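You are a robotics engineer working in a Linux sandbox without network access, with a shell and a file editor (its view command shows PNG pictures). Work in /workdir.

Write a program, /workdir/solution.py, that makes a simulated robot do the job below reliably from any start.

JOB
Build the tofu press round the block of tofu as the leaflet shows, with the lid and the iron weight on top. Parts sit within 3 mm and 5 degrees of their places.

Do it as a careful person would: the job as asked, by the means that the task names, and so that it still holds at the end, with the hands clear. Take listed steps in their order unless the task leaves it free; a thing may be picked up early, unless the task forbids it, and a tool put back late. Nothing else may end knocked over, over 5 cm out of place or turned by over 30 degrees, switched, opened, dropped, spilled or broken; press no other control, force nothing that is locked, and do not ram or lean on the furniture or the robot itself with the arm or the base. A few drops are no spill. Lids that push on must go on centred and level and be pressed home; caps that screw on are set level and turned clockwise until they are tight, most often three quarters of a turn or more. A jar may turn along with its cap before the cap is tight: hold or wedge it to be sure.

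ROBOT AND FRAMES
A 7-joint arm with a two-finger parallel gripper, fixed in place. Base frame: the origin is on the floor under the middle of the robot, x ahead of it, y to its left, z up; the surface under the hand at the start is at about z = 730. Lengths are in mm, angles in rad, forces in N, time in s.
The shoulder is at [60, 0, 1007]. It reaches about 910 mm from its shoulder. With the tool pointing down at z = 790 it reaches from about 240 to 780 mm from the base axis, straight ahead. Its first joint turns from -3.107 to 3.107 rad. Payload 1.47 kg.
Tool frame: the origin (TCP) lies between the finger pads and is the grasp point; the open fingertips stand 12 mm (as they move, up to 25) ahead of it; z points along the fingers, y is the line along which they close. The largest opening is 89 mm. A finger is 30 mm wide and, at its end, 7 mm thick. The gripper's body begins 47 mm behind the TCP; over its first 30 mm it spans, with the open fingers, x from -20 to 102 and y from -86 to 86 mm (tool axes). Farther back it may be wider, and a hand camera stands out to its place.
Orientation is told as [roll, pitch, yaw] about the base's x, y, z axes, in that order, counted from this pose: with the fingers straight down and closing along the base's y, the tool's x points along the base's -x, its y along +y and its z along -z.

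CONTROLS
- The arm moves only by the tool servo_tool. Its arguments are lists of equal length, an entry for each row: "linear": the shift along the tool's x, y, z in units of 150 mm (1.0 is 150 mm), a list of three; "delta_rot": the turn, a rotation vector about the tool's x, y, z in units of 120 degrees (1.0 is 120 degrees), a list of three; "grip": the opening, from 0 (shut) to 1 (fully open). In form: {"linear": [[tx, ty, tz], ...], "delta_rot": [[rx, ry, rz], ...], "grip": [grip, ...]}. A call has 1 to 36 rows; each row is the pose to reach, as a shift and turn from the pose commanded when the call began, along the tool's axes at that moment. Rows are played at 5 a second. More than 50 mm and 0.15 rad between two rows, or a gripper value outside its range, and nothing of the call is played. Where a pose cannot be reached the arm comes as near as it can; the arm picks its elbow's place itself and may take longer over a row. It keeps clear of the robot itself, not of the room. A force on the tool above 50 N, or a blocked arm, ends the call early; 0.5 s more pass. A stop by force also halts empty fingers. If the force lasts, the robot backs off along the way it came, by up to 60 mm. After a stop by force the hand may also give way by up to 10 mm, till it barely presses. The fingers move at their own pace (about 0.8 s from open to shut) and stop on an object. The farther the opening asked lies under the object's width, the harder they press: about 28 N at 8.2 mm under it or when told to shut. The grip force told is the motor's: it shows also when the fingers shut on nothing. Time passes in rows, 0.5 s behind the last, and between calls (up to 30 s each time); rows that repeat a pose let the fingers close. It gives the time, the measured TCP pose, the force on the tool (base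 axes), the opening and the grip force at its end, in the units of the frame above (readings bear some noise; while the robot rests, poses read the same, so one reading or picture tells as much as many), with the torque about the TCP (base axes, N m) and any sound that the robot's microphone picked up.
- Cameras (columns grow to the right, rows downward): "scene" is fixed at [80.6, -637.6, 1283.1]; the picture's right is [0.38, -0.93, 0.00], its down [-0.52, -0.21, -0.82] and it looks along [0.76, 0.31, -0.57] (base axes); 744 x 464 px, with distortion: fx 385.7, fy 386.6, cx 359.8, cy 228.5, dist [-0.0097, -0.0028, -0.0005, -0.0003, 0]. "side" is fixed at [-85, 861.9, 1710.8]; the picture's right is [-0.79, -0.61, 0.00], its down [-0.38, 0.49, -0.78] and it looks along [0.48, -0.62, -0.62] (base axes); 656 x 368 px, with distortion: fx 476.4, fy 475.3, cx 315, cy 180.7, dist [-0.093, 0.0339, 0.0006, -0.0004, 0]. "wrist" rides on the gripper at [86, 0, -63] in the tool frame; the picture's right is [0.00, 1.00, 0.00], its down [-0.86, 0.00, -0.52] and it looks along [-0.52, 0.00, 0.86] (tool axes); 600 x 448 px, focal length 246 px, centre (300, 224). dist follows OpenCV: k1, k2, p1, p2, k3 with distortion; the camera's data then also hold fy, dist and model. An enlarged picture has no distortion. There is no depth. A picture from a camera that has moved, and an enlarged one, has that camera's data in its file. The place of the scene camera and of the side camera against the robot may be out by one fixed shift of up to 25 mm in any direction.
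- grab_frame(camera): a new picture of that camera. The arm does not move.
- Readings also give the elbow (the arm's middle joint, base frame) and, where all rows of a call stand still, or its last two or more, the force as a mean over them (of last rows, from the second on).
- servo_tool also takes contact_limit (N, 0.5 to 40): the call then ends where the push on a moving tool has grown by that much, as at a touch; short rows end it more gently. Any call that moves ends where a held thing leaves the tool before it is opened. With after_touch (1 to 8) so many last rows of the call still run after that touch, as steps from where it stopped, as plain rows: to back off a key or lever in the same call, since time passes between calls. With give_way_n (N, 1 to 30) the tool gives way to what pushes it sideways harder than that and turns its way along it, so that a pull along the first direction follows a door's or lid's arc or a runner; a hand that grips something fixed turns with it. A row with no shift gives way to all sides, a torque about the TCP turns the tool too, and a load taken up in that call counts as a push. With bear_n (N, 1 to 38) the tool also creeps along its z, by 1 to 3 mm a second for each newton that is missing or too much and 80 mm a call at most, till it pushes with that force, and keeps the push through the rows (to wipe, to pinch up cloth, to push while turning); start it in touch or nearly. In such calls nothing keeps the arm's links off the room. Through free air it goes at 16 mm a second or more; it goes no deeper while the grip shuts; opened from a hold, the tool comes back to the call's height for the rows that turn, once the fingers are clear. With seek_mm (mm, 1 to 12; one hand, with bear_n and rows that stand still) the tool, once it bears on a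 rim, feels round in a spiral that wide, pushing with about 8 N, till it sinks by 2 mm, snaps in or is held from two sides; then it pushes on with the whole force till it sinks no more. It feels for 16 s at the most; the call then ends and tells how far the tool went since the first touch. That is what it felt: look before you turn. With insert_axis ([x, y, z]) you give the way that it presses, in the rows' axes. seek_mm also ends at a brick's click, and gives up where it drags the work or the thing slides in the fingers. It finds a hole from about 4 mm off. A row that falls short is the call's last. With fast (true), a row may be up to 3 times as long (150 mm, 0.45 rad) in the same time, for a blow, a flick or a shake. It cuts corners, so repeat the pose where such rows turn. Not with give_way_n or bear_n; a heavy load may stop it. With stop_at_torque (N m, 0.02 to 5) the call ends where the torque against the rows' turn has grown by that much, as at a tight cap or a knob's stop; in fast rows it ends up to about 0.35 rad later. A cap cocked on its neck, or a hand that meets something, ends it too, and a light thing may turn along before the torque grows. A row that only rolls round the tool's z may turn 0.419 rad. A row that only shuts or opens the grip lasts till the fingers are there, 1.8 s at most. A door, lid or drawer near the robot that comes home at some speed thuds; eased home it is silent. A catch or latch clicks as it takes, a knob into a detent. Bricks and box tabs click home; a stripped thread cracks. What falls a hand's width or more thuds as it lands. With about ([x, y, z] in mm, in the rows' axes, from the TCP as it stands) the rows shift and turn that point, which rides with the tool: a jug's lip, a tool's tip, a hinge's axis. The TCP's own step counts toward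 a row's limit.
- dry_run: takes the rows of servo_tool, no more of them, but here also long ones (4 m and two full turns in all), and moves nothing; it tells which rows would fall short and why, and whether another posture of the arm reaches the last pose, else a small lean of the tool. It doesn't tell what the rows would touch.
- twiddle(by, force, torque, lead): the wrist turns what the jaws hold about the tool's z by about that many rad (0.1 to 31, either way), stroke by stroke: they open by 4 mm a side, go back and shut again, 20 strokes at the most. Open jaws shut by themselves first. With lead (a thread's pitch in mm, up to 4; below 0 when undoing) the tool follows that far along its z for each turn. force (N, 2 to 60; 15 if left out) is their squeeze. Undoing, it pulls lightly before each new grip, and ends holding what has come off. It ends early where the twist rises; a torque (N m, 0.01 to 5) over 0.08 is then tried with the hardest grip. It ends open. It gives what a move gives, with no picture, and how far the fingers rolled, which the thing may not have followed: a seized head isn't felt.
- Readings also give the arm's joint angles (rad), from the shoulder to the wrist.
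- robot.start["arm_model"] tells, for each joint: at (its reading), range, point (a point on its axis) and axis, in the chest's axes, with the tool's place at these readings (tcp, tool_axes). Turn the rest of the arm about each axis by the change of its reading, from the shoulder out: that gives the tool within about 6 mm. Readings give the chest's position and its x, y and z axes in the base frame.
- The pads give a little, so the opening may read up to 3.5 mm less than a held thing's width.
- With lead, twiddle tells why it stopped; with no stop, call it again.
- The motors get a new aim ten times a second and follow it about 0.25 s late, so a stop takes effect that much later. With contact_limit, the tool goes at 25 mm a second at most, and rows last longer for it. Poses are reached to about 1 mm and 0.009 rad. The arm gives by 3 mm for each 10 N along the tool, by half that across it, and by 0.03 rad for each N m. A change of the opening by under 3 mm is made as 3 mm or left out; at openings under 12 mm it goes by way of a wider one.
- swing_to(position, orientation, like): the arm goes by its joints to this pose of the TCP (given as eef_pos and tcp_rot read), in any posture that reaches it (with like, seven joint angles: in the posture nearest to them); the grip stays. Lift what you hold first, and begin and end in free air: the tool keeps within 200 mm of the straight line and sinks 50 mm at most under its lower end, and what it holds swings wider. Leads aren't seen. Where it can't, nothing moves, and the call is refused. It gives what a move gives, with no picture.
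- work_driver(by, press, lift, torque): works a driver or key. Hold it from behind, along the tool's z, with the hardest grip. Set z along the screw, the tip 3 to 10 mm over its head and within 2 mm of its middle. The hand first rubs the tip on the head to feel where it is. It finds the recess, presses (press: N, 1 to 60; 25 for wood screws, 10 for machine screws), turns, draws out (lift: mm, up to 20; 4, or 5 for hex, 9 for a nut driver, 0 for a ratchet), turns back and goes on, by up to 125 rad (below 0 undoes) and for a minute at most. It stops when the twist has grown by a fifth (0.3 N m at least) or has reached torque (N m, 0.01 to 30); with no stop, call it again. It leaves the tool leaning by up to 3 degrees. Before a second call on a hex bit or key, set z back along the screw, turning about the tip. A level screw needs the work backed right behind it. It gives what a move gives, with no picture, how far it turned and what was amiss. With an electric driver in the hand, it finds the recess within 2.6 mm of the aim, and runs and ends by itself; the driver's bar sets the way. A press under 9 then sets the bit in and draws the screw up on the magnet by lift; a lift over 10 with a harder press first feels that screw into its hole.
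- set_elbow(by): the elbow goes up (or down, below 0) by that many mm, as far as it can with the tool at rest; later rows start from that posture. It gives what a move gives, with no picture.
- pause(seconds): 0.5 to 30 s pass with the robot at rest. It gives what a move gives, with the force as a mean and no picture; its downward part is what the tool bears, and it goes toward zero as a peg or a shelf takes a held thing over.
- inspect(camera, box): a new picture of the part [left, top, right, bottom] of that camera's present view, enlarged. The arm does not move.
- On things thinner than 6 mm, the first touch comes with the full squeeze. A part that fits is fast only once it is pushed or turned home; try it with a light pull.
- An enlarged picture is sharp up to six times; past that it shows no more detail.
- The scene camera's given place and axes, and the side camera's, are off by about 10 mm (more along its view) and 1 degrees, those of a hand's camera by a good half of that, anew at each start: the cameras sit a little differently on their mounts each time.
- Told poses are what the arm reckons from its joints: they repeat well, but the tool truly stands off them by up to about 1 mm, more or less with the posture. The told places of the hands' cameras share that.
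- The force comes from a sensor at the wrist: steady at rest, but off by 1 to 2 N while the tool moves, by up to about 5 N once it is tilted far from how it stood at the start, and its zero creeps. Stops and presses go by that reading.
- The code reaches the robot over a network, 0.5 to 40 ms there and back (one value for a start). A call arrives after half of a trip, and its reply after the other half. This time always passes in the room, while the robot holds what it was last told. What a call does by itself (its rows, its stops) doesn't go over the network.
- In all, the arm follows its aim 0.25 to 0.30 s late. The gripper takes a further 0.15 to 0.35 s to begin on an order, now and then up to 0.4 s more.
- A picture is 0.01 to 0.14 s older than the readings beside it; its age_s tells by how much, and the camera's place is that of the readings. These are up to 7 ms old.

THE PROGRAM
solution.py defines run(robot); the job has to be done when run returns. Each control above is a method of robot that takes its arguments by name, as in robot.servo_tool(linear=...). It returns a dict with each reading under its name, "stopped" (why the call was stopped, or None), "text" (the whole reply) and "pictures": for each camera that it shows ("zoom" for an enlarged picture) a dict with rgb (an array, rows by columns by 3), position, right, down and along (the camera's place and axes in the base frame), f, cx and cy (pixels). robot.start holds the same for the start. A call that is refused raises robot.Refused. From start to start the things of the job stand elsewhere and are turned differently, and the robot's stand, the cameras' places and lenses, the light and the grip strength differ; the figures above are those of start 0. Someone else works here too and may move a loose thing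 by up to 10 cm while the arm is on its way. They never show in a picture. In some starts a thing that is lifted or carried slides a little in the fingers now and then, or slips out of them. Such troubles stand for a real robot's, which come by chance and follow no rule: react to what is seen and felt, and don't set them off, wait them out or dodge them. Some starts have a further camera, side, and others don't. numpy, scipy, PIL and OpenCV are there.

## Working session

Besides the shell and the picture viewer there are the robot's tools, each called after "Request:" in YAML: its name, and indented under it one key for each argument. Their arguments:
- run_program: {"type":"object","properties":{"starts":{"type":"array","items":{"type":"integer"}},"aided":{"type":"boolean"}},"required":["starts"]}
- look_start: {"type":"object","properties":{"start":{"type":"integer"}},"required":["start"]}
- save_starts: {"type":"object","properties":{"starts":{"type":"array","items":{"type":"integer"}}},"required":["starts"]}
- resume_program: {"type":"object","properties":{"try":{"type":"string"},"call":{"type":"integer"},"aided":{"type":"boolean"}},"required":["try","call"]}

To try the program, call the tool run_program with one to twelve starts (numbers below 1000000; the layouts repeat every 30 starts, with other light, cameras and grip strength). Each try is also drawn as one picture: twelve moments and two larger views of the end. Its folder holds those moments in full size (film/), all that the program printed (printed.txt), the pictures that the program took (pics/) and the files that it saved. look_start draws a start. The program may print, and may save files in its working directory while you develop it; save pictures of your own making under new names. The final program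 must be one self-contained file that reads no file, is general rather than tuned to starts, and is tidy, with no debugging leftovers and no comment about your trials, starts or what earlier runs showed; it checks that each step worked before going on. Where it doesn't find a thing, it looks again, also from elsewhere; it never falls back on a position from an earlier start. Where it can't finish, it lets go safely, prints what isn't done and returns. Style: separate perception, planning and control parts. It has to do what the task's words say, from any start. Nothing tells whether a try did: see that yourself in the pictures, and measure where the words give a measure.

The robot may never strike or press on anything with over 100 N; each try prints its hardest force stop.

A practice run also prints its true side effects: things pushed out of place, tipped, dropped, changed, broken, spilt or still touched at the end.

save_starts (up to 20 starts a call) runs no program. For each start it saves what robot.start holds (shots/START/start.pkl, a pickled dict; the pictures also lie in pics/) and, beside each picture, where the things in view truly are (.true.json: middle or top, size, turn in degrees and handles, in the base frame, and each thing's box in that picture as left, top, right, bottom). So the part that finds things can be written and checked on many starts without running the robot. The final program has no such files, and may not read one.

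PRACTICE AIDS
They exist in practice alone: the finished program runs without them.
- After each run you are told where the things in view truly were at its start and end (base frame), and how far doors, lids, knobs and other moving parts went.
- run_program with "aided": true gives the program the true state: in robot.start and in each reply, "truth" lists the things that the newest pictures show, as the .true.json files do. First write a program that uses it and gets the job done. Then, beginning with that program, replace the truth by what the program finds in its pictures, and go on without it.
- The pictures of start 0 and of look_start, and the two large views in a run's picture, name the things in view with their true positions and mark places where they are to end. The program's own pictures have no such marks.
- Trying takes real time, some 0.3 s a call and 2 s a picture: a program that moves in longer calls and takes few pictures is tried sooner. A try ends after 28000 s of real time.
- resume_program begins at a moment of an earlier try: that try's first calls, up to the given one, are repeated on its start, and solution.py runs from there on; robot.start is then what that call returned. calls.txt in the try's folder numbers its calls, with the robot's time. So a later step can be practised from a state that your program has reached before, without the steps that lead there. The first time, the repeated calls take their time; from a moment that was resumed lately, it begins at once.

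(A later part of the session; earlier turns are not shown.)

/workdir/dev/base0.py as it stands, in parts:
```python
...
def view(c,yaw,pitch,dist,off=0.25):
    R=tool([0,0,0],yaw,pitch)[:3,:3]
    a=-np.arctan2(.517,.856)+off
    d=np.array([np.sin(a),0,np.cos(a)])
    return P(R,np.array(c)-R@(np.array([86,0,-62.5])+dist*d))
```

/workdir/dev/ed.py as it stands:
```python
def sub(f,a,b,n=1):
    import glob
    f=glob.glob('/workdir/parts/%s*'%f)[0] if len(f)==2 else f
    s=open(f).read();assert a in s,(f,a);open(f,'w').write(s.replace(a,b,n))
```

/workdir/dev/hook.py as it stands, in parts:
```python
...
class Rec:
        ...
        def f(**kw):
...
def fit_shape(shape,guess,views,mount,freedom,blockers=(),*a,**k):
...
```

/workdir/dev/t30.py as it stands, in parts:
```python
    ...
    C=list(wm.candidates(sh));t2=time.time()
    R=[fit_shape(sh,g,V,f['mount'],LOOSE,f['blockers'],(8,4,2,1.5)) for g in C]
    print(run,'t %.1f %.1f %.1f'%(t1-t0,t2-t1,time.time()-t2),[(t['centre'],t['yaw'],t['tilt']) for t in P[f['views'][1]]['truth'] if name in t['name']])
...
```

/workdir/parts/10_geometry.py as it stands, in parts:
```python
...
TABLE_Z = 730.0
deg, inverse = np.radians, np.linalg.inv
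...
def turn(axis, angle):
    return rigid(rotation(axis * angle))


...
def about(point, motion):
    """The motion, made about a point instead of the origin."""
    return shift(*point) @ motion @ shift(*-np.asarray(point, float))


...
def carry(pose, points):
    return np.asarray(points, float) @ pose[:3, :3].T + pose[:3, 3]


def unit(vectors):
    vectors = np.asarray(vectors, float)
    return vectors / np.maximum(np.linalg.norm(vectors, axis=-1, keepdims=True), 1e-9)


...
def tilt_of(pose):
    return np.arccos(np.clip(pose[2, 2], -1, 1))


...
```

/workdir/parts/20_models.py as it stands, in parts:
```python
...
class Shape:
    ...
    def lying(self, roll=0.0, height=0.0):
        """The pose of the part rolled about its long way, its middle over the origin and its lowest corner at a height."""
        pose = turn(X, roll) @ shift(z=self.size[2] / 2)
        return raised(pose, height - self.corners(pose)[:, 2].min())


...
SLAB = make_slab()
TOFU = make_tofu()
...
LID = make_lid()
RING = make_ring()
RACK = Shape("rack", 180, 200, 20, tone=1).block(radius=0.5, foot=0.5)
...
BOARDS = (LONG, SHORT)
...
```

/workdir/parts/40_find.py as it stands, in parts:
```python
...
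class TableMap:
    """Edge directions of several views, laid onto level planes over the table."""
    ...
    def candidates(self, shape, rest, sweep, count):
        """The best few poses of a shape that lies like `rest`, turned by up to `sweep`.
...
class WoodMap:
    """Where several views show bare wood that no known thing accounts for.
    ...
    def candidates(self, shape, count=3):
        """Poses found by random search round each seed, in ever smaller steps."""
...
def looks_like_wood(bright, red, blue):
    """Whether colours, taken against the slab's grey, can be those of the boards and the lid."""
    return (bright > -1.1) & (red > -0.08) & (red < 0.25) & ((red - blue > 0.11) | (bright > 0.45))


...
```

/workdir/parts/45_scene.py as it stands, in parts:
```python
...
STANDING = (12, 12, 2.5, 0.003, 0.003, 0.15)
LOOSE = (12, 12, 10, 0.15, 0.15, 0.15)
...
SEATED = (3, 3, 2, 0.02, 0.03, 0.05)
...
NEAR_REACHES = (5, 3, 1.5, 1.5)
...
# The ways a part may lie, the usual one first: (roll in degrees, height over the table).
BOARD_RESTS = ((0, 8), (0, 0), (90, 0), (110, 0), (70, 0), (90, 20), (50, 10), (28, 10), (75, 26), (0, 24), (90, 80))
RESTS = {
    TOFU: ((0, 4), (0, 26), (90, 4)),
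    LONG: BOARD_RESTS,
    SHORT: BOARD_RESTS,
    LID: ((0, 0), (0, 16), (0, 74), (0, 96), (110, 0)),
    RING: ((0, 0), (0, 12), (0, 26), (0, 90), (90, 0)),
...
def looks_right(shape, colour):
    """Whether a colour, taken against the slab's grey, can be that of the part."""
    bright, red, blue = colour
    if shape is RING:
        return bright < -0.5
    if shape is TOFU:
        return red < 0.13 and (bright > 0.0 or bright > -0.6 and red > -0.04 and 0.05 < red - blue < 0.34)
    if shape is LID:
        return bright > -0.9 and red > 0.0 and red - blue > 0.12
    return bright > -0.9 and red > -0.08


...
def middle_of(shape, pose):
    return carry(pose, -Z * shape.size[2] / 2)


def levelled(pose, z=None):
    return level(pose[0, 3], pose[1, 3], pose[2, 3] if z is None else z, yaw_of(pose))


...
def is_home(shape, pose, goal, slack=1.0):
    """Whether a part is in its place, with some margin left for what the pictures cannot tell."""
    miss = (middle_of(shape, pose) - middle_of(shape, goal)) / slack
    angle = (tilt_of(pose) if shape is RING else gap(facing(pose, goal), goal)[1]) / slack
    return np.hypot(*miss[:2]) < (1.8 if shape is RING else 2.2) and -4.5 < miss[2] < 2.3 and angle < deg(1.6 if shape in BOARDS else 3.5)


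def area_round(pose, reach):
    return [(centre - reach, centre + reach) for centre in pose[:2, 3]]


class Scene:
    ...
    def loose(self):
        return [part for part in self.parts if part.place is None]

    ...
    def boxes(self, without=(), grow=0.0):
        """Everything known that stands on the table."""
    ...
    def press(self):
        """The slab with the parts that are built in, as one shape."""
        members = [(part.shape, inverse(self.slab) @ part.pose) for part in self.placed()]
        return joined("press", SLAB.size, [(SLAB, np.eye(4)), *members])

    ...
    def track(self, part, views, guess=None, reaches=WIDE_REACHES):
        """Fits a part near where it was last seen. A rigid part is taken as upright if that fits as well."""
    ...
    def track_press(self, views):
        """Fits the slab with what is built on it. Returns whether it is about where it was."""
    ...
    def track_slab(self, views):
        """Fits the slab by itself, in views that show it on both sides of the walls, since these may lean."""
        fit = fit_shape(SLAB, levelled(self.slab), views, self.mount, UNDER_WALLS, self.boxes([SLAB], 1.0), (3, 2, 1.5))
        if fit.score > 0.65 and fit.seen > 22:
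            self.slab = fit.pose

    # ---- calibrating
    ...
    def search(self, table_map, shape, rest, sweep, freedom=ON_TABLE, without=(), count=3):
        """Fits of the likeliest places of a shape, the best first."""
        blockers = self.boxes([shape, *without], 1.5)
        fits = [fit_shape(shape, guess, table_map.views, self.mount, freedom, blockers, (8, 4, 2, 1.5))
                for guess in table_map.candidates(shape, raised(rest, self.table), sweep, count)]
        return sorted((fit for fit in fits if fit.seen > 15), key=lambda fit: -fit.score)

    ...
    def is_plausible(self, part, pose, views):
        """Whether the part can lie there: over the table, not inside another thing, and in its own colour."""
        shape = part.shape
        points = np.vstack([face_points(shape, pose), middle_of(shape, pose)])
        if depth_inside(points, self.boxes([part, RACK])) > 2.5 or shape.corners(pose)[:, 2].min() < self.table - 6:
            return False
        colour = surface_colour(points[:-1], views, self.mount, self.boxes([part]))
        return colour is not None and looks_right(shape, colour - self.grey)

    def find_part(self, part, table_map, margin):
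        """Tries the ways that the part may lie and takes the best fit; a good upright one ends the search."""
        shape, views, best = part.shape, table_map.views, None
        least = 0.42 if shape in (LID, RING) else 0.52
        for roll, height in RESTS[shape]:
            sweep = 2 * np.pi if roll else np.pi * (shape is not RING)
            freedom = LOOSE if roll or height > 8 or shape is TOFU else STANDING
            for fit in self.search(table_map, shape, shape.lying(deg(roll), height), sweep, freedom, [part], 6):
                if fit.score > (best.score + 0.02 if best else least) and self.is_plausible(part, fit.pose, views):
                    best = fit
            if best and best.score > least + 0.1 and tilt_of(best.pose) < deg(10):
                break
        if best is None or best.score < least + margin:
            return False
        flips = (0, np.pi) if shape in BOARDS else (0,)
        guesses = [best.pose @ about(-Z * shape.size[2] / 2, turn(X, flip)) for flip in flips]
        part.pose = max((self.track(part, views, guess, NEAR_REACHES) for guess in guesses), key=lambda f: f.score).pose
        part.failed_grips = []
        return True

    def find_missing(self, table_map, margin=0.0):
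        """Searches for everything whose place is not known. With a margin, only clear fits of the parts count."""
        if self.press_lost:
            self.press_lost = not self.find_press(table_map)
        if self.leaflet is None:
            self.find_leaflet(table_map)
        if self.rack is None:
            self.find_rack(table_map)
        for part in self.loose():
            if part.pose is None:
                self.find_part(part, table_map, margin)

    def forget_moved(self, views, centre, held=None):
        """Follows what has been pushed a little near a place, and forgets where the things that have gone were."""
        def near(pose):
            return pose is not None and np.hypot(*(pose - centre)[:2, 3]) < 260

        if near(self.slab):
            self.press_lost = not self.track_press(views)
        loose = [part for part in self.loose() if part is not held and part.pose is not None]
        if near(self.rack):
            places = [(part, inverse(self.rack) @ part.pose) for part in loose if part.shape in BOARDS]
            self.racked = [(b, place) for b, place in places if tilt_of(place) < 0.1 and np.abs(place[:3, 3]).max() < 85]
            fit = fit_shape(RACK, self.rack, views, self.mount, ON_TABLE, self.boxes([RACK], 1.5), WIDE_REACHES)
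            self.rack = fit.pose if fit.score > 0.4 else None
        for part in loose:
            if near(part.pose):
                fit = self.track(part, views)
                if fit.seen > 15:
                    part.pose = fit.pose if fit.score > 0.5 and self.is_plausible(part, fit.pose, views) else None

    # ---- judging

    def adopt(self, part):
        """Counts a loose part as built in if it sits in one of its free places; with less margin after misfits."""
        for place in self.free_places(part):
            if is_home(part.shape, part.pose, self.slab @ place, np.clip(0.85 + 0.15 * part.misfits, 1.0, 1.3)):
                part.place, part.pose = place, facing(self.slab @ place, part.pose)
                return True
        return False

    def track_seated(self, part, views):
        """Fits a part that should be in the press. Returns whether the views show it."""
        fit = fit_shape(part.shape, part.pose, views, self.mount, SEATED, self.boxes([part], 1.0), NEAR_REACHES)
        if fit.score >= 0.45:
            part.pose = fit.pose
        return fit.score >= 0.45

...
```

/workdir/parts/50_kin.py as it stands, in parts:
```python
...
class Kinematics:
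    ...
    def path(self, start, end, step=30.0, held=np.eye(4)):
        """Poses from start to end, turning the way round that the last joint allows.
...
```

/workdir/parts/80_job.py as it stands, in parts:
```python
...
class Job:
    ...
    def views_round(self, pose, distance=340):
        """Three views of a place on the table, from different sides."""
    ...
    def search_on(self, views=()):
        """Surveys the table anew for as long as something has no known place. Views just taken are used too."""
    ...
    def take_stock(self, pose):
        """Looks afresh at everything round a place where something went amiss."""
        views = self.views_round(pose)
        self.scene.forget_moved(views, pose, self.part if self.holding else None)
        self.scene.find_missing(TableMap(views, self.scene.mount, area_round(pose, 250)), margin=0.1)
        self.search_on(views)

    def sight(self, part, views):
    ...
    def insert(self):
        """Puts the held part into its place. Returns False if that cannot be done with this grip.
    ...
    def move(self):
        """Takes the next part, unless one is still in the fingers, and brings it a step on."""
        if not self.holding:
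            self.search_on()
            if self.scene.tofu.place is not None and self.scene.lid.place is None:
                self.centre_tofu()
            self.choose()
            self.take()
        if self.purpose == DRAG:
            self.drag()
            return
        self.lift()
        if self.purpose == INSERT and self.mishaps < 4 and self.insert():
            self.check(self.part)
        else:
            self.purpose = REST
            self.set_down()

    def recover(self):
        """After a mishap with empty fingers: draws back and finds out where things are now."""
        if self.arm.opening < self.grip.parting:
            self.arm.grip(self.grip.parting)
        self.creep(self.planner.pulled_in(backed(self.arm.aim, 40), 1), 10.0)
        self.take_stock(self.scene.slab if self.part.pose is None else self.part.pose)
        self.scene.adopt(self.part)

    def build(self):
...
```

```bash
cd /workdir && python3 - <<'E'
import sys;sys.path.insert(0,'dev')
from ed import sub
sub('40','''        """For each view, its votes on these points and the directions from them to its camera."""''','''        """For each view, its votes on these points, and the solid angle of a unit area there as a vector."""''')
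sub('40','''            yield votes[row, column], unit((view.tool @ self.mount)[:3, 3] - points)''','''            sight = (view.tool @ self.mount)[:3, 3] - points
            yield (np.where(points[..., 2] > TABLE_Z - 4, votes[row, column], -1),
                   sight / np.linalg.norm(sight, axis=-1, keepdims=True) ** 3)''')
sub('40','TRIES, KEPT, ROUNDS = 1200, 60, 9','TRIES, KEPT, ROUNDS = 3000, 100, 14')
sub('40','0.72 **','0.8 **')
sub('40','size[k] / 22','size[k] / 16')
E
PYTHONPATH=$PYTHONPATH:/workdir python3 dev/t30.py 041_start46:short 041_start49:short 041_start68:short 039_start40:long 038_start9:short 038_start0:long | awk '/^0/{n=0} n++<3'
```

```text
041_start46 t 0.2 1.8 0.2 [([593.0, 148.0, 791.0], -76.0, 0), ([562.0, 275.0, 796.0], 106.0, 141)]
    [559. 281. 792.] -> 0.67 n 350 [562. 276. 794.] tilt 141 moved 5 4
    [559. 281. 792.] -> 0.57 n 297 [562. 276. 794.] tilt 39 moved 7 5
041_start49 t 0.3 2.8 0.3 [([629.0, 98.0, 791.0], 138.0, 0), ([518.0, 151.0, 734.0], -141.0, 90)]
    [524. 156. 746.] -> 0.72 n 477 [518. 152. 733.] tilt 90 moved 9 18
    [524. 156. 746.] -> 0.55 n 465 [518. 152. 733.] tilt 90 moved 22 18
041_start68 t 0.3 1.0 0.1 [([732.0, 133.0, 791.0], 102.0, 0), ([525.0, 288.0, 785.0], -101.0, 0)]
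    [524. 283. 804.] -> 0.27 n 445 [525. 285. 793.] tilt 175 moved 11 4
    [524. 283. 804.] -> 0.65 n 346 [525. 288. 784.] tilt 1 moved 20 1
039_start40 t 0.3 2.2 0.2 [([576.0, 64.0, 787.0], 101.0, 0), ([564.0, 321.0, 754.0], -112.0, 90)]
    [570. 323. 771.] -> 0.58 n 461 [565. 322. 753.] tilt 91 moved 14 8
    [570. 323. 771.] -> 0.74 n 494 [565. 322. 755.] tilt 94 moved 24 12
038_start9 t 0.3 2.4 0.2 [([550.0, 139.0, 791.0], -178.0, 0), ([560.0, 256.0, 754.0], -106.0, 90)]
    [559. 257. 772.] -> 0.85 n 416 [559. 255. 754.] tilt 91 moved 17 9
    [559. 257. 772.] -> 0.63 n 404 [559. 255. 754.] tilt 89 moved 21 9
038_start0 t 0.3 3.3 0.3 [([693.0, 15.0, 787.0], -114.0, 0), ([653.0, 133.0, 795.0], -117.0, 0)]
    [653. 132. 805.] -> 0.64 n 360 [653. 134. 794.] tilt 180 moved 12 7
    [653. 132. 805.] -> 0.72 n 537 [653. 134. 794.] tilt 0 moved 13 7
```

View /workdir/pics/sf.png

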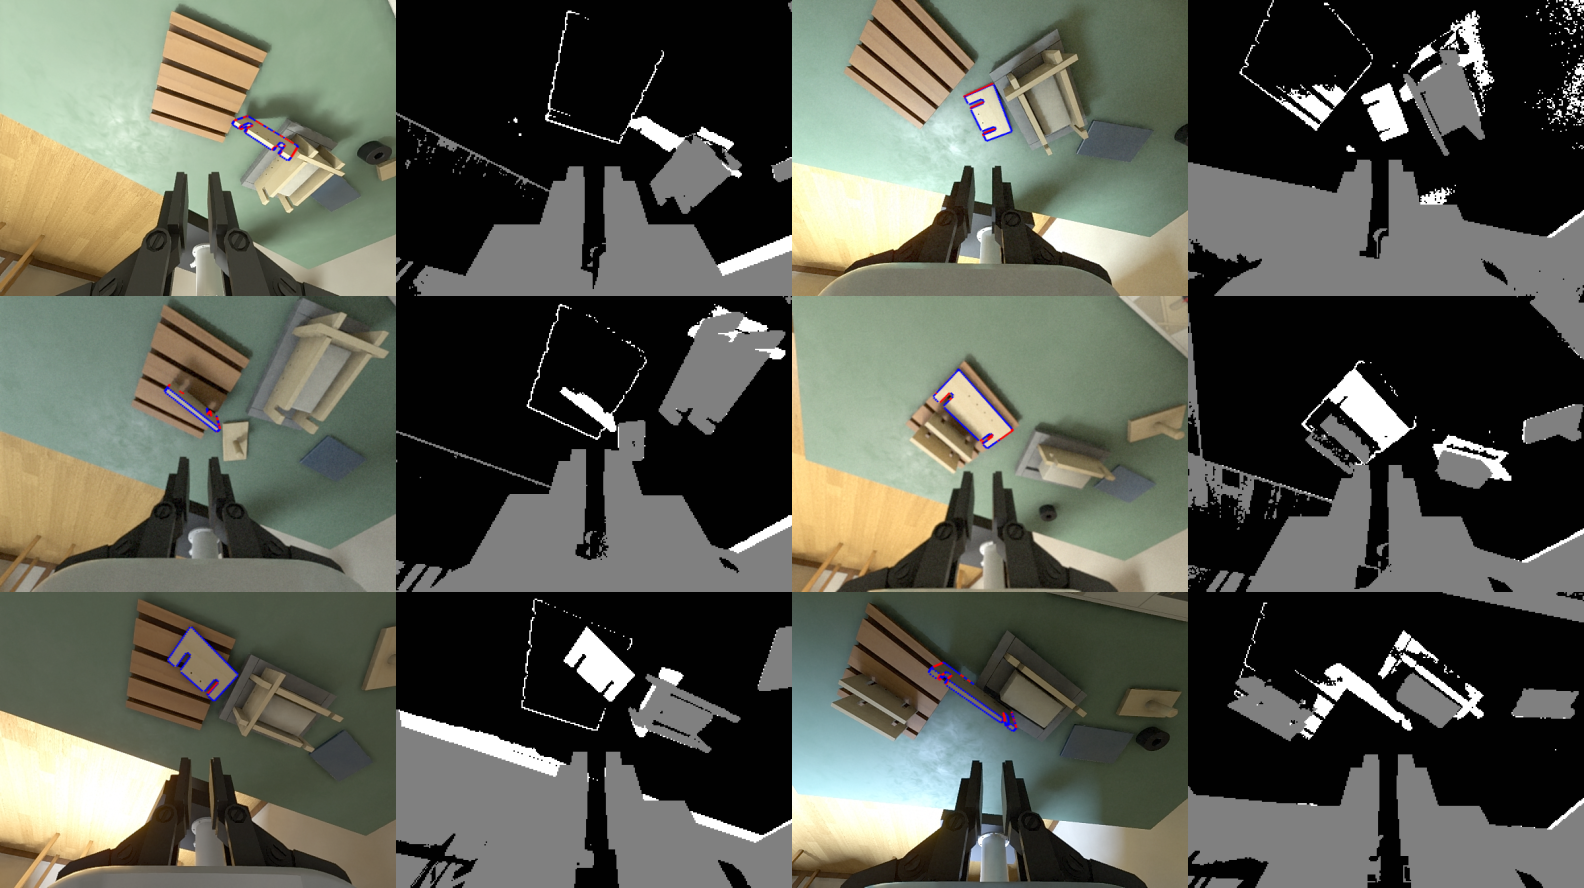

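```bash
cd /workdir && python3 - <<'E'
import sys;sys.path.insert(0,'dev')
from ed import sub
sub('40','''            counts = [1 if k == axis else int(np.ceil(size[k] / 16)) for k in range(3)]
            spread = [[side / 2] if k == axis else (np.arange(n) + 0.5) / n - 0.5 for k, n in enumerate(counts)]
            face = np.array(list(itertools.product(*spread))) * size
''','''            counts = np.where(np.arange(3) == axis, 1, np.ceil(size / 16)).astype(int)
            cells = np.array(list(np.ndindex(*counts)))
            face = ((cells + self.random.random(cells.shape)) / counts - 0.5) * size
            face[:, axis] = side * size[axis] / 2
''')
sub('45','''BOARD_RESTS = ((0, 8), (0, 0), (90, 0), (110, 0), (70, 0), (90, 20), (50, 10), (28, 10), (75, 26), (0, 24), (90, 80))
''','''BOARD_RESTS = ((0, 8), (0, 0), (90, 0), (90, 20), (110, 0), (70, 0), (0, 24))
''')
sub('45','''    if shape is LID:
        return bright > -0.9 and red > 0.0 and red - blue > 0.12
    return bright > -0.9 and red > -0.08
''','''    return looks_like_wood(*colour)
''')
sub('45','self.boxes([part, RACK])','self.boxes([part])')
old=open('parts/45_scene.py').read()
a=old.index('    def find_part(');b=old.index('    def find_missing(')
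sub('45',old[a:b],'''    def fits_of(self, part, table_map):
        """Fits of the ways that a part may lie, a list for each, and last of any way that a wooden one may have fallen."""
        shape = part.shape
        for roll, height in RESTS[shape]:
            sweep = 2 * np.pi if roll else np.pi * (shape is not RING)
            freedom = LOOSE if roll or height > 8 or shape is TOFU else STANDING
            yield self.search(table_map, shape, shape.lying(deg(roll), height), sweep, freedom, [part], 6)
        if shape not in (TOFU, RING):
            wood = WoodMap(table_map, self.grey, self.boxes([part, RACK, SLAB], 2.5))
            yield [self.track(part, table_map.views, guess) for guess in wood.candidates(shape)]

    def find_part(self, part, table_map, margin):
        """Takes the best plausible fit; a good upright one ends the search."""
        shape, views, best = part.shape, table_map.views, None
        least = 0.42 if shape in (LID, RING) else 0.52
        for fits in self.fits_of(part, table_map):
            for fit in fits:
                better = fit.score > (best.score + 0.02 if best else least)
                if better and fit.seen > 15 and self.is_plausible(part, fit.pose, views):
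                    best = fit
            if best and best.score > least + 0.1 and tilt_of(best.pose) < deg(10):
                break
        if best and best.score > least + margin:
            guesses = [best.pose, flipped(shape, best.pose)][:1 + (shape in BOARDS)]
            part.pose = max((self.track(part, views, guess, NEAR_REACHES) for guess in guesses), key=lambda f: f.score).pose
            part.failed_grips = []

''')
sub('45','''def levelled(pose''','''def flipped(shape, pose):
    """The same outline, upside down."""
    return pose @ about(-Z * shape.size[2] / 2, turn(X, np.pi))


def levelled(pose''')
sub('45','''        if fit.score > 0.65 and fit.seen > 22:
            self.slab = fit.pose
''','''        found = fit.score > 0.65 and fit.seen > 22
        if found:
            self.slab = fit.pose
        return found
''')
sub('45','self.press_lost = not self.track_press(views)','self.press_lost = not (self.track_press(views) or self.track_slab(views))')
sub('45','''    # ---- judging
''','''    def forget_knocked(self, views):
        """No longer counts as built in the walls that have been knocked out of their places."""
        for board in self.boards:
            if board.place is not None:
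                fit = self.fit_seated(board, views)
                if fit.seen > 60 and (fit.score < 0.4 or not is_home(board.shape, fit.pose, self.slab @ board.place, 2.2)):
                    board.place = board.pose = None

    def lies_on_press(self, part):
        return np.all(np.abs(carry(inverse(self.slab), middle_of(part.shape, part.pose))[:2]) < (110, 75))

    # ---- judging
''')
sub('45','''    def track_seated(self, part, views):
        """Fits a part that should be in the press. Returns whether the views show it."""
        fit = fit_shape(part.shape, part.pose, views, self.mount, SEATED, self.boxes([part], 1.0), NEAR_REACHES)
''','''    def fit_seated(self, part, views):
        return fit_shape(part.shape, part.pose, views, self.mount, SEATED, self.boxes([part], 1.0), NEAR_REACHES)

    def track_seated(self, part, views):
        """Fits a part that should be in the press. Returns whether the views show it."""
        fit = self.fit_seated(part, views)
''')
sub('80','''        views = self.views_round(pose)
        self.scene.forget_moved(views, pose, self.part if self.holding else None)
        self.scene.find_missing(TableMap(views, self.scene.mount, area_round(pose, 250)), margin=0.1)
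        self.search_on(views)
''','''        scene, held = self.scene, self.part if self.holding else None
        views = self.views_round(pose)
        table_map = TableMap(views, scene.mount, area_round(pose, 250))
        scene.forget_moved(views, pose, held)
        scene.find_missing(table_map, margin=0.1)
        if not scene.press_lost:
            scene.forget_knocked(views)
        self.search_on(views)
        for part in scene.loose():
            if part is not held and part.shape is scene.loose()[0].shape:
                scene.adopt(part)
''')
sub('80','''        self.scene.adopt(self.part)
''','')
sub('80','''            if self.scene.tofu.place is not None and self.scene.lid.place is None:
''','''            if self.scene.tofu_shows():
''')
sub('45','''    def lies_on_press(self, part):
        return np.all(np.abs(carry(inverse(self.slab), middle_of(part.shape, part.pose))[:2]) < (110, 75))
''','''    def tofu_shows(self):
        """Whether the tofu is on the slab, and nothing but the walls near it."""
        covers = [part for part in (*self.loose(), self.lid)
                  if np.all(np.abs(carry(inverse(self.slab), middle_of(part.shape, part.pose))[:2]) < (110, 75))]
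        return self.tofu.place is not None and not covers
''')
E
sed -i 's/known=\[b for b.*/known=[b for b in f["blockers"] if not(abs(b[1][1]-71.5)<.1 or abs(b[1][1]-101.5)<.1)]/; s/(8,4,2,1.5)/WIDE_REACHES/' dev/t30.py
PYTHONPATH=$PYTHONPATH:/workdir python3 dev/t30.py 041_start46:short 041_start49:short 041_start68:short 039_start40:long 038_start9:short 038_start0:long | awk '/^0/{n=0} n++<3'; grep -c "search lid" runs/041_start70/log.txt;  grep -E "(search|track) lid" runs/041_start70/log.txt | tail -5 | cut -c1-120
```

```text
041_start46 t 0.2 1.7 0.2 [([593.0, 148.0, 791.0], -76.0, 0), ([562.0, 275.0, 796.0], 106.0, 141)]
    [562. 277. 795.] -> 0.66 n 350 [562. 276. 794.] tilt 141 moved 5 7
    [562. 277. 795.] -> 0.57 n 297 [562. 276. 794.] tilt 39 moved 3 7
041_start49 t 0.3 2.4 0.3 [([629.0, 98.0, 791.0], 138.0, 0), ([518.0, 151.0, 734.0], -141.0, 90)]
    [519. 153. 736.] -> 0.72 n 478 [518. 152. 733.] tilt 90 moved 5 3
    [519. 153. 736.] -> 0.55 n 459 [518. 152. 733.] tilt 92 moved 4 3
041_start68 t 0.2 0.8 0.1 [([732.0, 133.0, 791.0], 102.0, 0), ([525.0, 288.0, 785.0], -101.0, 0)]
    [523. 285. 788.] -> 0.42 n 371 [525. 288. 784.] tilt 180 moved 4 2
    [523. 285. 788.] -> 0.67 n 332 [525. 288. 784.] tilt 0 moved 5 2
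039_start40 t 0.2 2.2 0.2 [([576.0, 64.0, 787.0], 101.0, 0), ([564.0, 321.0, 754.0], -112.0, 90)]
    [570. 328. 758.] -> 0.57 n 459 [565. 322. 753.] tilt 91 moved 10 14
    [570. 328. 758.] -> 0.74 n 494 [565. 322. 755.] tilt 94 moved 16 18
038_start9 t 0.3 2.3 0.3 [([550.0, 139.0, 791.0], -178.0, 0), ([560.0, 256.0, 754.0], -106.0, 90)]
    [560. 254. 757.] -> 0.63 n 393 [559. 255. 753.] tilt 90 moved 2 6
    [560. 254. 757.] -> 0.85 n 416 [559. 255. 754.] tilt 91 moved 6 7
038_start0 t 0.3 3.7 0.3 [([693.0, 15.0, 787.0], -114.0, 0), ([653.0, 133.0, 795.0], -117.0, 0)]
    [653. 133. 799.] -> 0.73 n 537 [653. 134. 794.] tilt 0 moved 5 1
    [653. 133. 799.] -> 0.64 n 361 [653. 134. 794.] tilt 180 moved 5 1
4
  fit367 search lid sc 0.52 n 44 [507.15 100.53 759.88] yaw 100.95 tilt 3.26 d (-0.40 0.29 2.24 | -3.03 1.19 1.51) 
  fit373 search lid sc 0.47 n 193 [548.02 51.96 815.28] yaw 97.68 tilt 7.91 d (6.62 3.31 -0.36 | 4.05 -6.80 -1.55) 
  fit379 search lid sc 0.81 n 309 [551.10 49.59 837.15] yaw 98.67 tilt 0.22 d (-1.15 1.48 -0.49 | 0.22 -0.02 -0.80) 
  fit385 track lid sc 0.81 n 309 [551.10 49.59 837.17] yaw 98.69 tilt 0.24 d (0.00 -0.00 0.02 | 0.01 0.01 0.01) 
  fit386 track lid sc 0.81 n 309 [551.11 49.59 837.19] yaw 98.69 tilt 0.07 d (-0.01 -0.01 0.04 | 0.07 -0.00 0.01) 
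```

```bash
cd /workdir && wc -l parts/*.py && cat mk.sh && cat parts/10_geometry.py parts/20_models.py
```

```text
   115 parts/10_geometry.py
   211 parts/20_models.py
   195 parts/30_fit.py
   209 parts/40_find.py
   383 parts/45_scene.py
    80 parts/50_kin.py
   126 parts/55_grips.py
   223 parts/60_plan.py
   147 parts/70_arm.py
   429 parts/80_job.py
  2118 total
#!/bin/bash
# mk.sh [final]
cd /workdir
python3 - "$@" <<'P'
import glob,sys
s='\n\n\n'.join(open(f).read().strip('\n') for f in sorted(glob.glob('parts/*.py')))+'\n'
if 'final' not in sys.argv: s+=open('dev/hook.py').read()
for a in sys.argv[1:]:
    if a!='final': s+=open(a).read()
compile(s,'solution.py','exec');open('solution.py','w').write(s)
P
"""Builds the tofu press as its leaflet shows.

Order: tofu on the slab's mark, long boards into the grooves, short boards
across them, lid on the tofu, ring weight over the lid's peg.

Sections: geometry, part models, perception, planning, control, the job.
Lengths are in mm and angles in rad. A pose is a 4 x 4 matrix.
"""
import contextlib
import functools
import itertools

import cv2
import numpy as np
from scipy import ndimage, optimize
from scipy.spatial.transform import Rotation

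# =============================================================================
# Geometry
# =============================================================================

X, Y, Z = np.eye(3)
TOOL_DOWN = np.diag([-1.0, 1.0, -1.0])
TABLE_Z = 730.0
deg, inverse = np.radians, np.linalg.inv


def rotation(vector):
    return cv2.Rodrigues(np.asarray(vector, float))[0]


def rotvec(matrix):
    return Rotation.from_matrix(matrix[:3, :3]).as_rotvec()


def rigid(matrix=np.eye(3), place=(0, 0, 0)):
    pose = np.eye(4)
    pose[:3, :3] = matrix
    pose[:3, 3] = place
    return pose


def shift(x=0.0, y=0.0, z=0.0):
    return rigid(place=(x, y, z))


def turn(axis, angle):
    return rigid(rotation(axis * angle))


def raised(pose, height):
    return shift(z=height) @ pose


def backed(tool, distance):
    return tool @ shift(z=-distance)


def about(point, motion):
    """The motion, made about a point instead of the origin."""
    return shift(*point) @ motion @ shift(*-np.asarray(point, float))


def level(x, y, z, yaw):
    return rigid(rotation(Z * yaw), (x, y, z))


def twist(step):
    return rigid(rotation(step[3:]), step[:3])


def untwist(pose):
    return np.r_[pose[:3, 3], rotvec(pose)]


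def carry(pose, points):
    return np.asarray(points, float) @ pose[:3, :3].T + pose[:3, 3]


def unit(vectors):
    vectors = np.asarray(vectors, float)
    return vectors / np.maximum(np.linalg.norm(vectors, axis=-1, keepdims=True), 1e-9)


def dots(a, b):
    return np.sum(a * b, axis=-1)


def wrap(angle):
    return (angle + np.pi) % (2 * np.pi) - np.pi


def yaw_of(pose):
    return np.arctan2(pose[1, 0], pose[0, 0])


def tilt_of(pose):
    return np.arccos(np.clip(pose[2, 2], -1, 1))


def gap(a, b):
    """Distance and angle between two poses."""
    step = untwist(inverse(a) @ b)
    return np.linalg.norm(step[:3]), np.linalg.norm(step[3:])


def box_distances(points, pose, half):
    """How far each point lies outside a box; below zero inside it."""
    beyond = np.abs((points - pose[:3, 3]) @ pose[:3, :3]) - half
    return np.linalg.norm(np.maximum(beyond, 0), axis=-1) + np.minimum(beyond.max(-1), 0)


def depth_inside(points, boxes):
    return -min(box_distances(points, *box).min() for box in boxes)


# =============================================================================
# Part models: the edges that a camera can see, and the solids that hide them
# =============================================================================

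FULL_OPENING = 88.8
THICKNESS = 9.0
GROOVE_Y, GROOVE_DEPTH = 36.5, 8.0
SLOT_X, SLOT_WIDTH, SLOT_DEPTH = 62.5, 9.8, 35.0
SLAB_HEIGHT, TOFU_HEIGHT, LID_THICKNESS, RING_HEIGHT = 26.0, 48.0, 12.0, 30.0
PEG_RADIUS, PEG_HEIGHT, RING_RADIUS = 9.0, 58.0, 28.0
RACK_FLOOR = 8.0
NONE = np.zeros(3)
LEAFLET_UP = np.array([0, np.sin(deg(28)), np.cos(deg(28))])


class Shape:
    """A rigid part. Its origin is the middle of its top face, x is its long way.

    Each edge sample has a place, a tangent, the normals of the two faces that
    meet there, the direction of its brighter side, a rounding radius, a weight
    for when it is an outline and for when both faces show, and a tone: whether
    the part is brighter (1) or darker (-1) than what lies behind it.
    """

    def __init__(self, name, length, width, height, tone=0):
        self.name = name
        self.size = np.array([length, width, height], float)
        self.tone = tone
        self.samples = np.zeros((0, 19))
        self.solids = []

    def add(self, points, tangents, first, second, radius, bright, outline, crease):
        count = len(points)
        columns = [np.broadcast_to(c, (count, 3)) for c in (points, tangents, first, second, bright)]
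        columns += [np.full((count, 1), c) for c in (radius, outline, crease, self.tone)]
        self.samples = np.vstack([self.samples, np.hstack(columns)])

    def line(self, a, b, first, second, radius=0.0, bright=NONE, outline=1.0, crease=0.0, spacing=4.0):
        a, b = np.array(a, float), np.array(b, float)
        count = max(2, round(np.linalg.norm(b - a) / spacing))
        points = a + np.outer((np.arange(count) + 0.5) / count, b - a)
        self.add(points, unit(b - a), first, second, radius, bright, outline, crease)

    def mark(self, a, b, bright, weight=1.0, spacing=4.0):
        self.line(a, b, Z, Z, bright=bright, crease=weight, spacing=spacing)

    def rim(self, radius, z, face, outward=1, bright=0, outline=1.0, crease=0.0, spacing=3.0):
        angles = np.linspace(0, 2 * np.pi, round(2 * np.pi * radius / spacing), endpoint=False)
        radial = np.c_[np.cos(angles), np.sin(angles), 0 * angles]
        self.add(radial * radius + Z * z, np.cross(Z, radial), face, radial * outward,
                 0.0, radial * bright, outline, crease)

    def barrel(self, radius, low, high, weight=1.0):
        for sx, sy in itertools.product((-1, 1), repeat=2):
            self.line(Z * low, Z * high, X * sx, Y * sy, radius, outline=weight)

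    def solid(self, low, high):
        low, high = np.array(low, float), np.array(high, float)
        self.solids.append((shift(*(low + high) / 2), (high - low) / 2))

    def block(self, radius, crease=0.0, foot=1.0):
        """The twelve edges and the solid of the part's bounding box."""
        half, middle = self.size / 2, -Z * self.size[2] / 2
        axes = np.eye(3)
        for i, j, k in ((0, 1, 2), (1, 0, 2), (2, 0, 1)):
            for sj, sk in itertools.product((-1, 1), repeat=2):
                centre = middle + axes[j] * sj * (half[j] - radius) + axes[k] * sk * (half[k] - radius)
                run = axes[i] * (half[i] - radius - 1)
                at_foot = k == 2 and sk < 0
                self.line(centre - run, centre + run, axes[j] * sj, axes[k] * sk, radius,
                          outline=foot if at_foot else 1.0, crease=crease)
        self.solid(middle - half, middle + half)
        return self

    def boxes(self, pose, grow=0.0):
        return [(pose @ place, half + grow) for place, half in self.solids]

    def corners(self, pose):
        signs = np.array(list(itertools.product((-1, 1), repeat=3)))
        return np.vstack([carry(place, signs * half) for place, half in self.boxes(pose)])

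    def lying(self, roll=0.0, height=0.0):
        """The pose of the part rolled about its long way, its middle over the origin and its lowest corner at a height."""
        pose = turn(X, roll) @ shift(z=self.size[2] / 2)
        return raised(pose, height - self.corners(pose)[:, 2].min())


def make_slab():
    slab = Shape("slab", 210, 140, SLAB_HEIGHT).block(radius=2.0, foot=0.3)
    slab.samples[:, 16] *= 0.3
    for s in (-1, 1):
        for inner in (-1, 1):
            slab.mark((-50, s * 26 + 0.9 * inner, 0), (50, s * 26 + 0.9 * inner, 0), -Y * inner)
            slab.mark((s * 53 + 0.9 * inner, -23, 0), (s * 53 + 0.9 * inner, 23, 0), -X * inner, spacing=2.5)
            wall = s * GROOVE_Y + inner * 4.8
            slab.mark((-83, wall, -1.2), (83, wall, -1.2), Y * inner, 0.5)
        for y in (-GROOVE_Y, GROOVE_Y):
            slab.mark((s * 85.3, y - 3.5, -1.2), (s * 85.3, y + 3.5, -1.2), X * s, 0.5, spacing=2.0)
    return slab


def make_board(name, length, height, slot_x, slots_up):
    board = Shape(name, length, THICKNESS, height, tone=1)
    board.slot_x, board.slots_up = slot_x, slots_up
    end, face, bevel = length / 2, THICKNESS / 2, 2.0
    near, far = slot_x - SLOT_WIDTH / 2, slot_x + SLOT_WIDTH / 2
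    out, mouth, back = (Z, 0.0, -height) if slots_up else (-Z, -height, 0.0)
    floor, throat = mouth - SLOT_DEPTH * out[2], mouth - bevel * out[2]

    def across(x, z, first, second, crease):
        board.line((x, 1 - face, z), (x, face - 1, z), first, second, crease=crease, spacing=1.0)

    for s in (-1, 1):
        y = s * face
        for a, b in ((-end, -far - bevel), (bevel - near, near - bevel), (far + bevel, end)):
            board.line((a + 1, y, mouth), (b - 1, y, mouth), out, Y * s, crease=0.6 * slots_up)
        for e in (-1, 1):
            board.line((e * (near + 1), y, floor), (e * (far - 1), y, floor), out, Y * s, crease=0.3)
        board.line((1 - end, y, back), (end - 1, y, back), -out, Y * s, crease=0.6 * (not slots_up))
        across(s * end, 0, Z, X * s, 0.6)
        across(s * end, -height, -Z, X * s, 0.0)
        for e in (-1, 1):
            board.line((e * end, y, -1), (e * end, y, 1 - height), X * e, Y * s, crease=0.3)
        for x, side in ((s * near, s), (s * far, -s)):
            slope = unit(X * side + out)
            across(x - side * bevel, mouth, out, slope, 0.4)
            across(x, throat, slope, X * side, 0.6)
            for e in (-1, 1):
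                board.line((x, e * face, throat), (x, e * face, floor + 2 * out[2]), X * side, Y * e, crease=0.3)
    for a, b in ((-end, -far), (-near, near), (far, end)):
        board.solid((a, -face, min(throat, back)), (b, face, max(throat, back)))
        board.solid((a + bevel * (a > -end), -face, -height), (b - bevel * (b < end), face, 0))
    board.solid((-end, -face, min(floor, back)), (end, face, max(floor, back)))
    return board


def make_tofu(width=56.0):
    return Shape("tofu", 110, width, TOFU_HEIGHT, tone=1).block(radius=3.0, foot=0.7)


def make_lid():
    lid = Shape("lid", 113, 61, LID_THICKNESS, tone=1).block(radius=1.5, crease=0.0, foot=0.5)
    lid.tone = 0
    lid.barrel(PEG_RADIUS, 3, PEG_HEIGHT - 4, 0.5)
    lid.rim(PEG_RADIUS, PEG_HEIGHT - 2.5, Z, outline=0.5, crease=0.3, spacing=2.0)
    lid.rim(PEG_RADIUS - 2.5, PEG_HEIGHT, Z, outline=0.5, crease=0.3, spacing=2.0)
    lid.solid((-PEG_RADIUS + 1, -PEG_RADIUS + 1, 0), (PEG_RADIUS - 1, PEG_RADIUS - 1, PEG_HEIGHT - 2.5))
    return lid


def make_ring():
    ring = Shape("ring weight", 2 * RING_RADIUS, 2 * RING_RADIUS, RING_HEIGHT, tone=-1)
    ring.rim(RING_RADIUS, -1.0, Z, crease=0.3)
    ring.rim(RING_RADIUS, 1.0 - RING_HEIGHT, -Z, outline=0.4)
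    ring.barrel(RING_RADIUS, 2 - RING_HEIGHT, -2, 0.6)
    ring.rim(12.0, 0.0, Z, outward=-1, bright=1, outline=0.3, crease=0.3)
    ring.solid((-20, -20, -RING_HEIGHT), (20, 20, 0))
    return ring


def make_leaflet():
    """A sheet that leans back; its origin is the middle of its lower edge."""
    leaflet = Shape("leaflet", 420, 193, 0, tone=1)
    leaflet.line((-208, 0, 2), (208, 0, 2), Z, Z, bright=Y, crease=1.0, spacing=8.0)
    for s in (-1, 1):
        foot = np.array([s * 210, 0, 2])
        leaflet.line(foot, foot + 200 * LEAFLET_UP, Z, Z, bright=-X * s, crease=1.0, spacing=8.0)
    return leaflet


def joined(name, size, members):
    """One shape out of several (shape, pose) pairs."""
    whole = Shape(name, *size)
    for shape, pose in members:
        samples = shape.samples.copy()
        samples[:, :15] = (samples[:, :15].reshape(-1, 5, 3) @ pose[:3, :3].T).reshape(-1, 15)
        samples[:, :3] += pose[:3, 3]
        whole.samples = np.vstack([whole.samples, samples])
        whole.solids += shape.boxes(pose)
    return whole


SLAB = make_slab()
TOFU = make_tofu()
LONG = make_board("long board", 170, 78, SLOT_X, slots_up=True)
SHORT = make_board("short board", 122, 70, GROOVE_Y, slots_up=False)
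LID = make_lid()
RING = make_ring()
RACK = Shape("rack", 180, 200, 20, tone=1).block(radius=0.5, foot=0.5)
RACK_PLACES = [(board, shift(0, y, RACK_FLOOR + board.size[2] - RACK.size[2]))
               for board, y in ((LONG, 78), (LONG, 26), (SHORT, -26), (SHORT, -78))]
LEAFLET = make_leaflet()
BOARDS = (LONG, SHORT)


def fingertip(opening):
    """How far the fingertips stand ahead of the TCP: they swing on 55 mm links."""
    return np.sqrt(55.0 ** 2 - (35.5 - (FULL_OPENING - opening) / 2) ** 2) - 30.0


def finger_boxes(tool, opening, grow=0.0):
    """The fingers as boxes, which grow everywhere but at the pads."""
    tip, boxes = fingertip(opening), []
    for s in (-1, 1):
        for near, far, inner, outer in ((0, 14, 0, 7), (14, 42, 0, 14), (42, 90, 4, 34)):
            centre = (0, s * (opening + inner + outer + grow) / 2, tip - (near + far) / 2)
            half = (15 + grow, (outer - inner + grow) / 2, (far - near) / 2 + grow)
            boxes.append((tool @ shift(*centre), np.array(half)))
    return boxes
```

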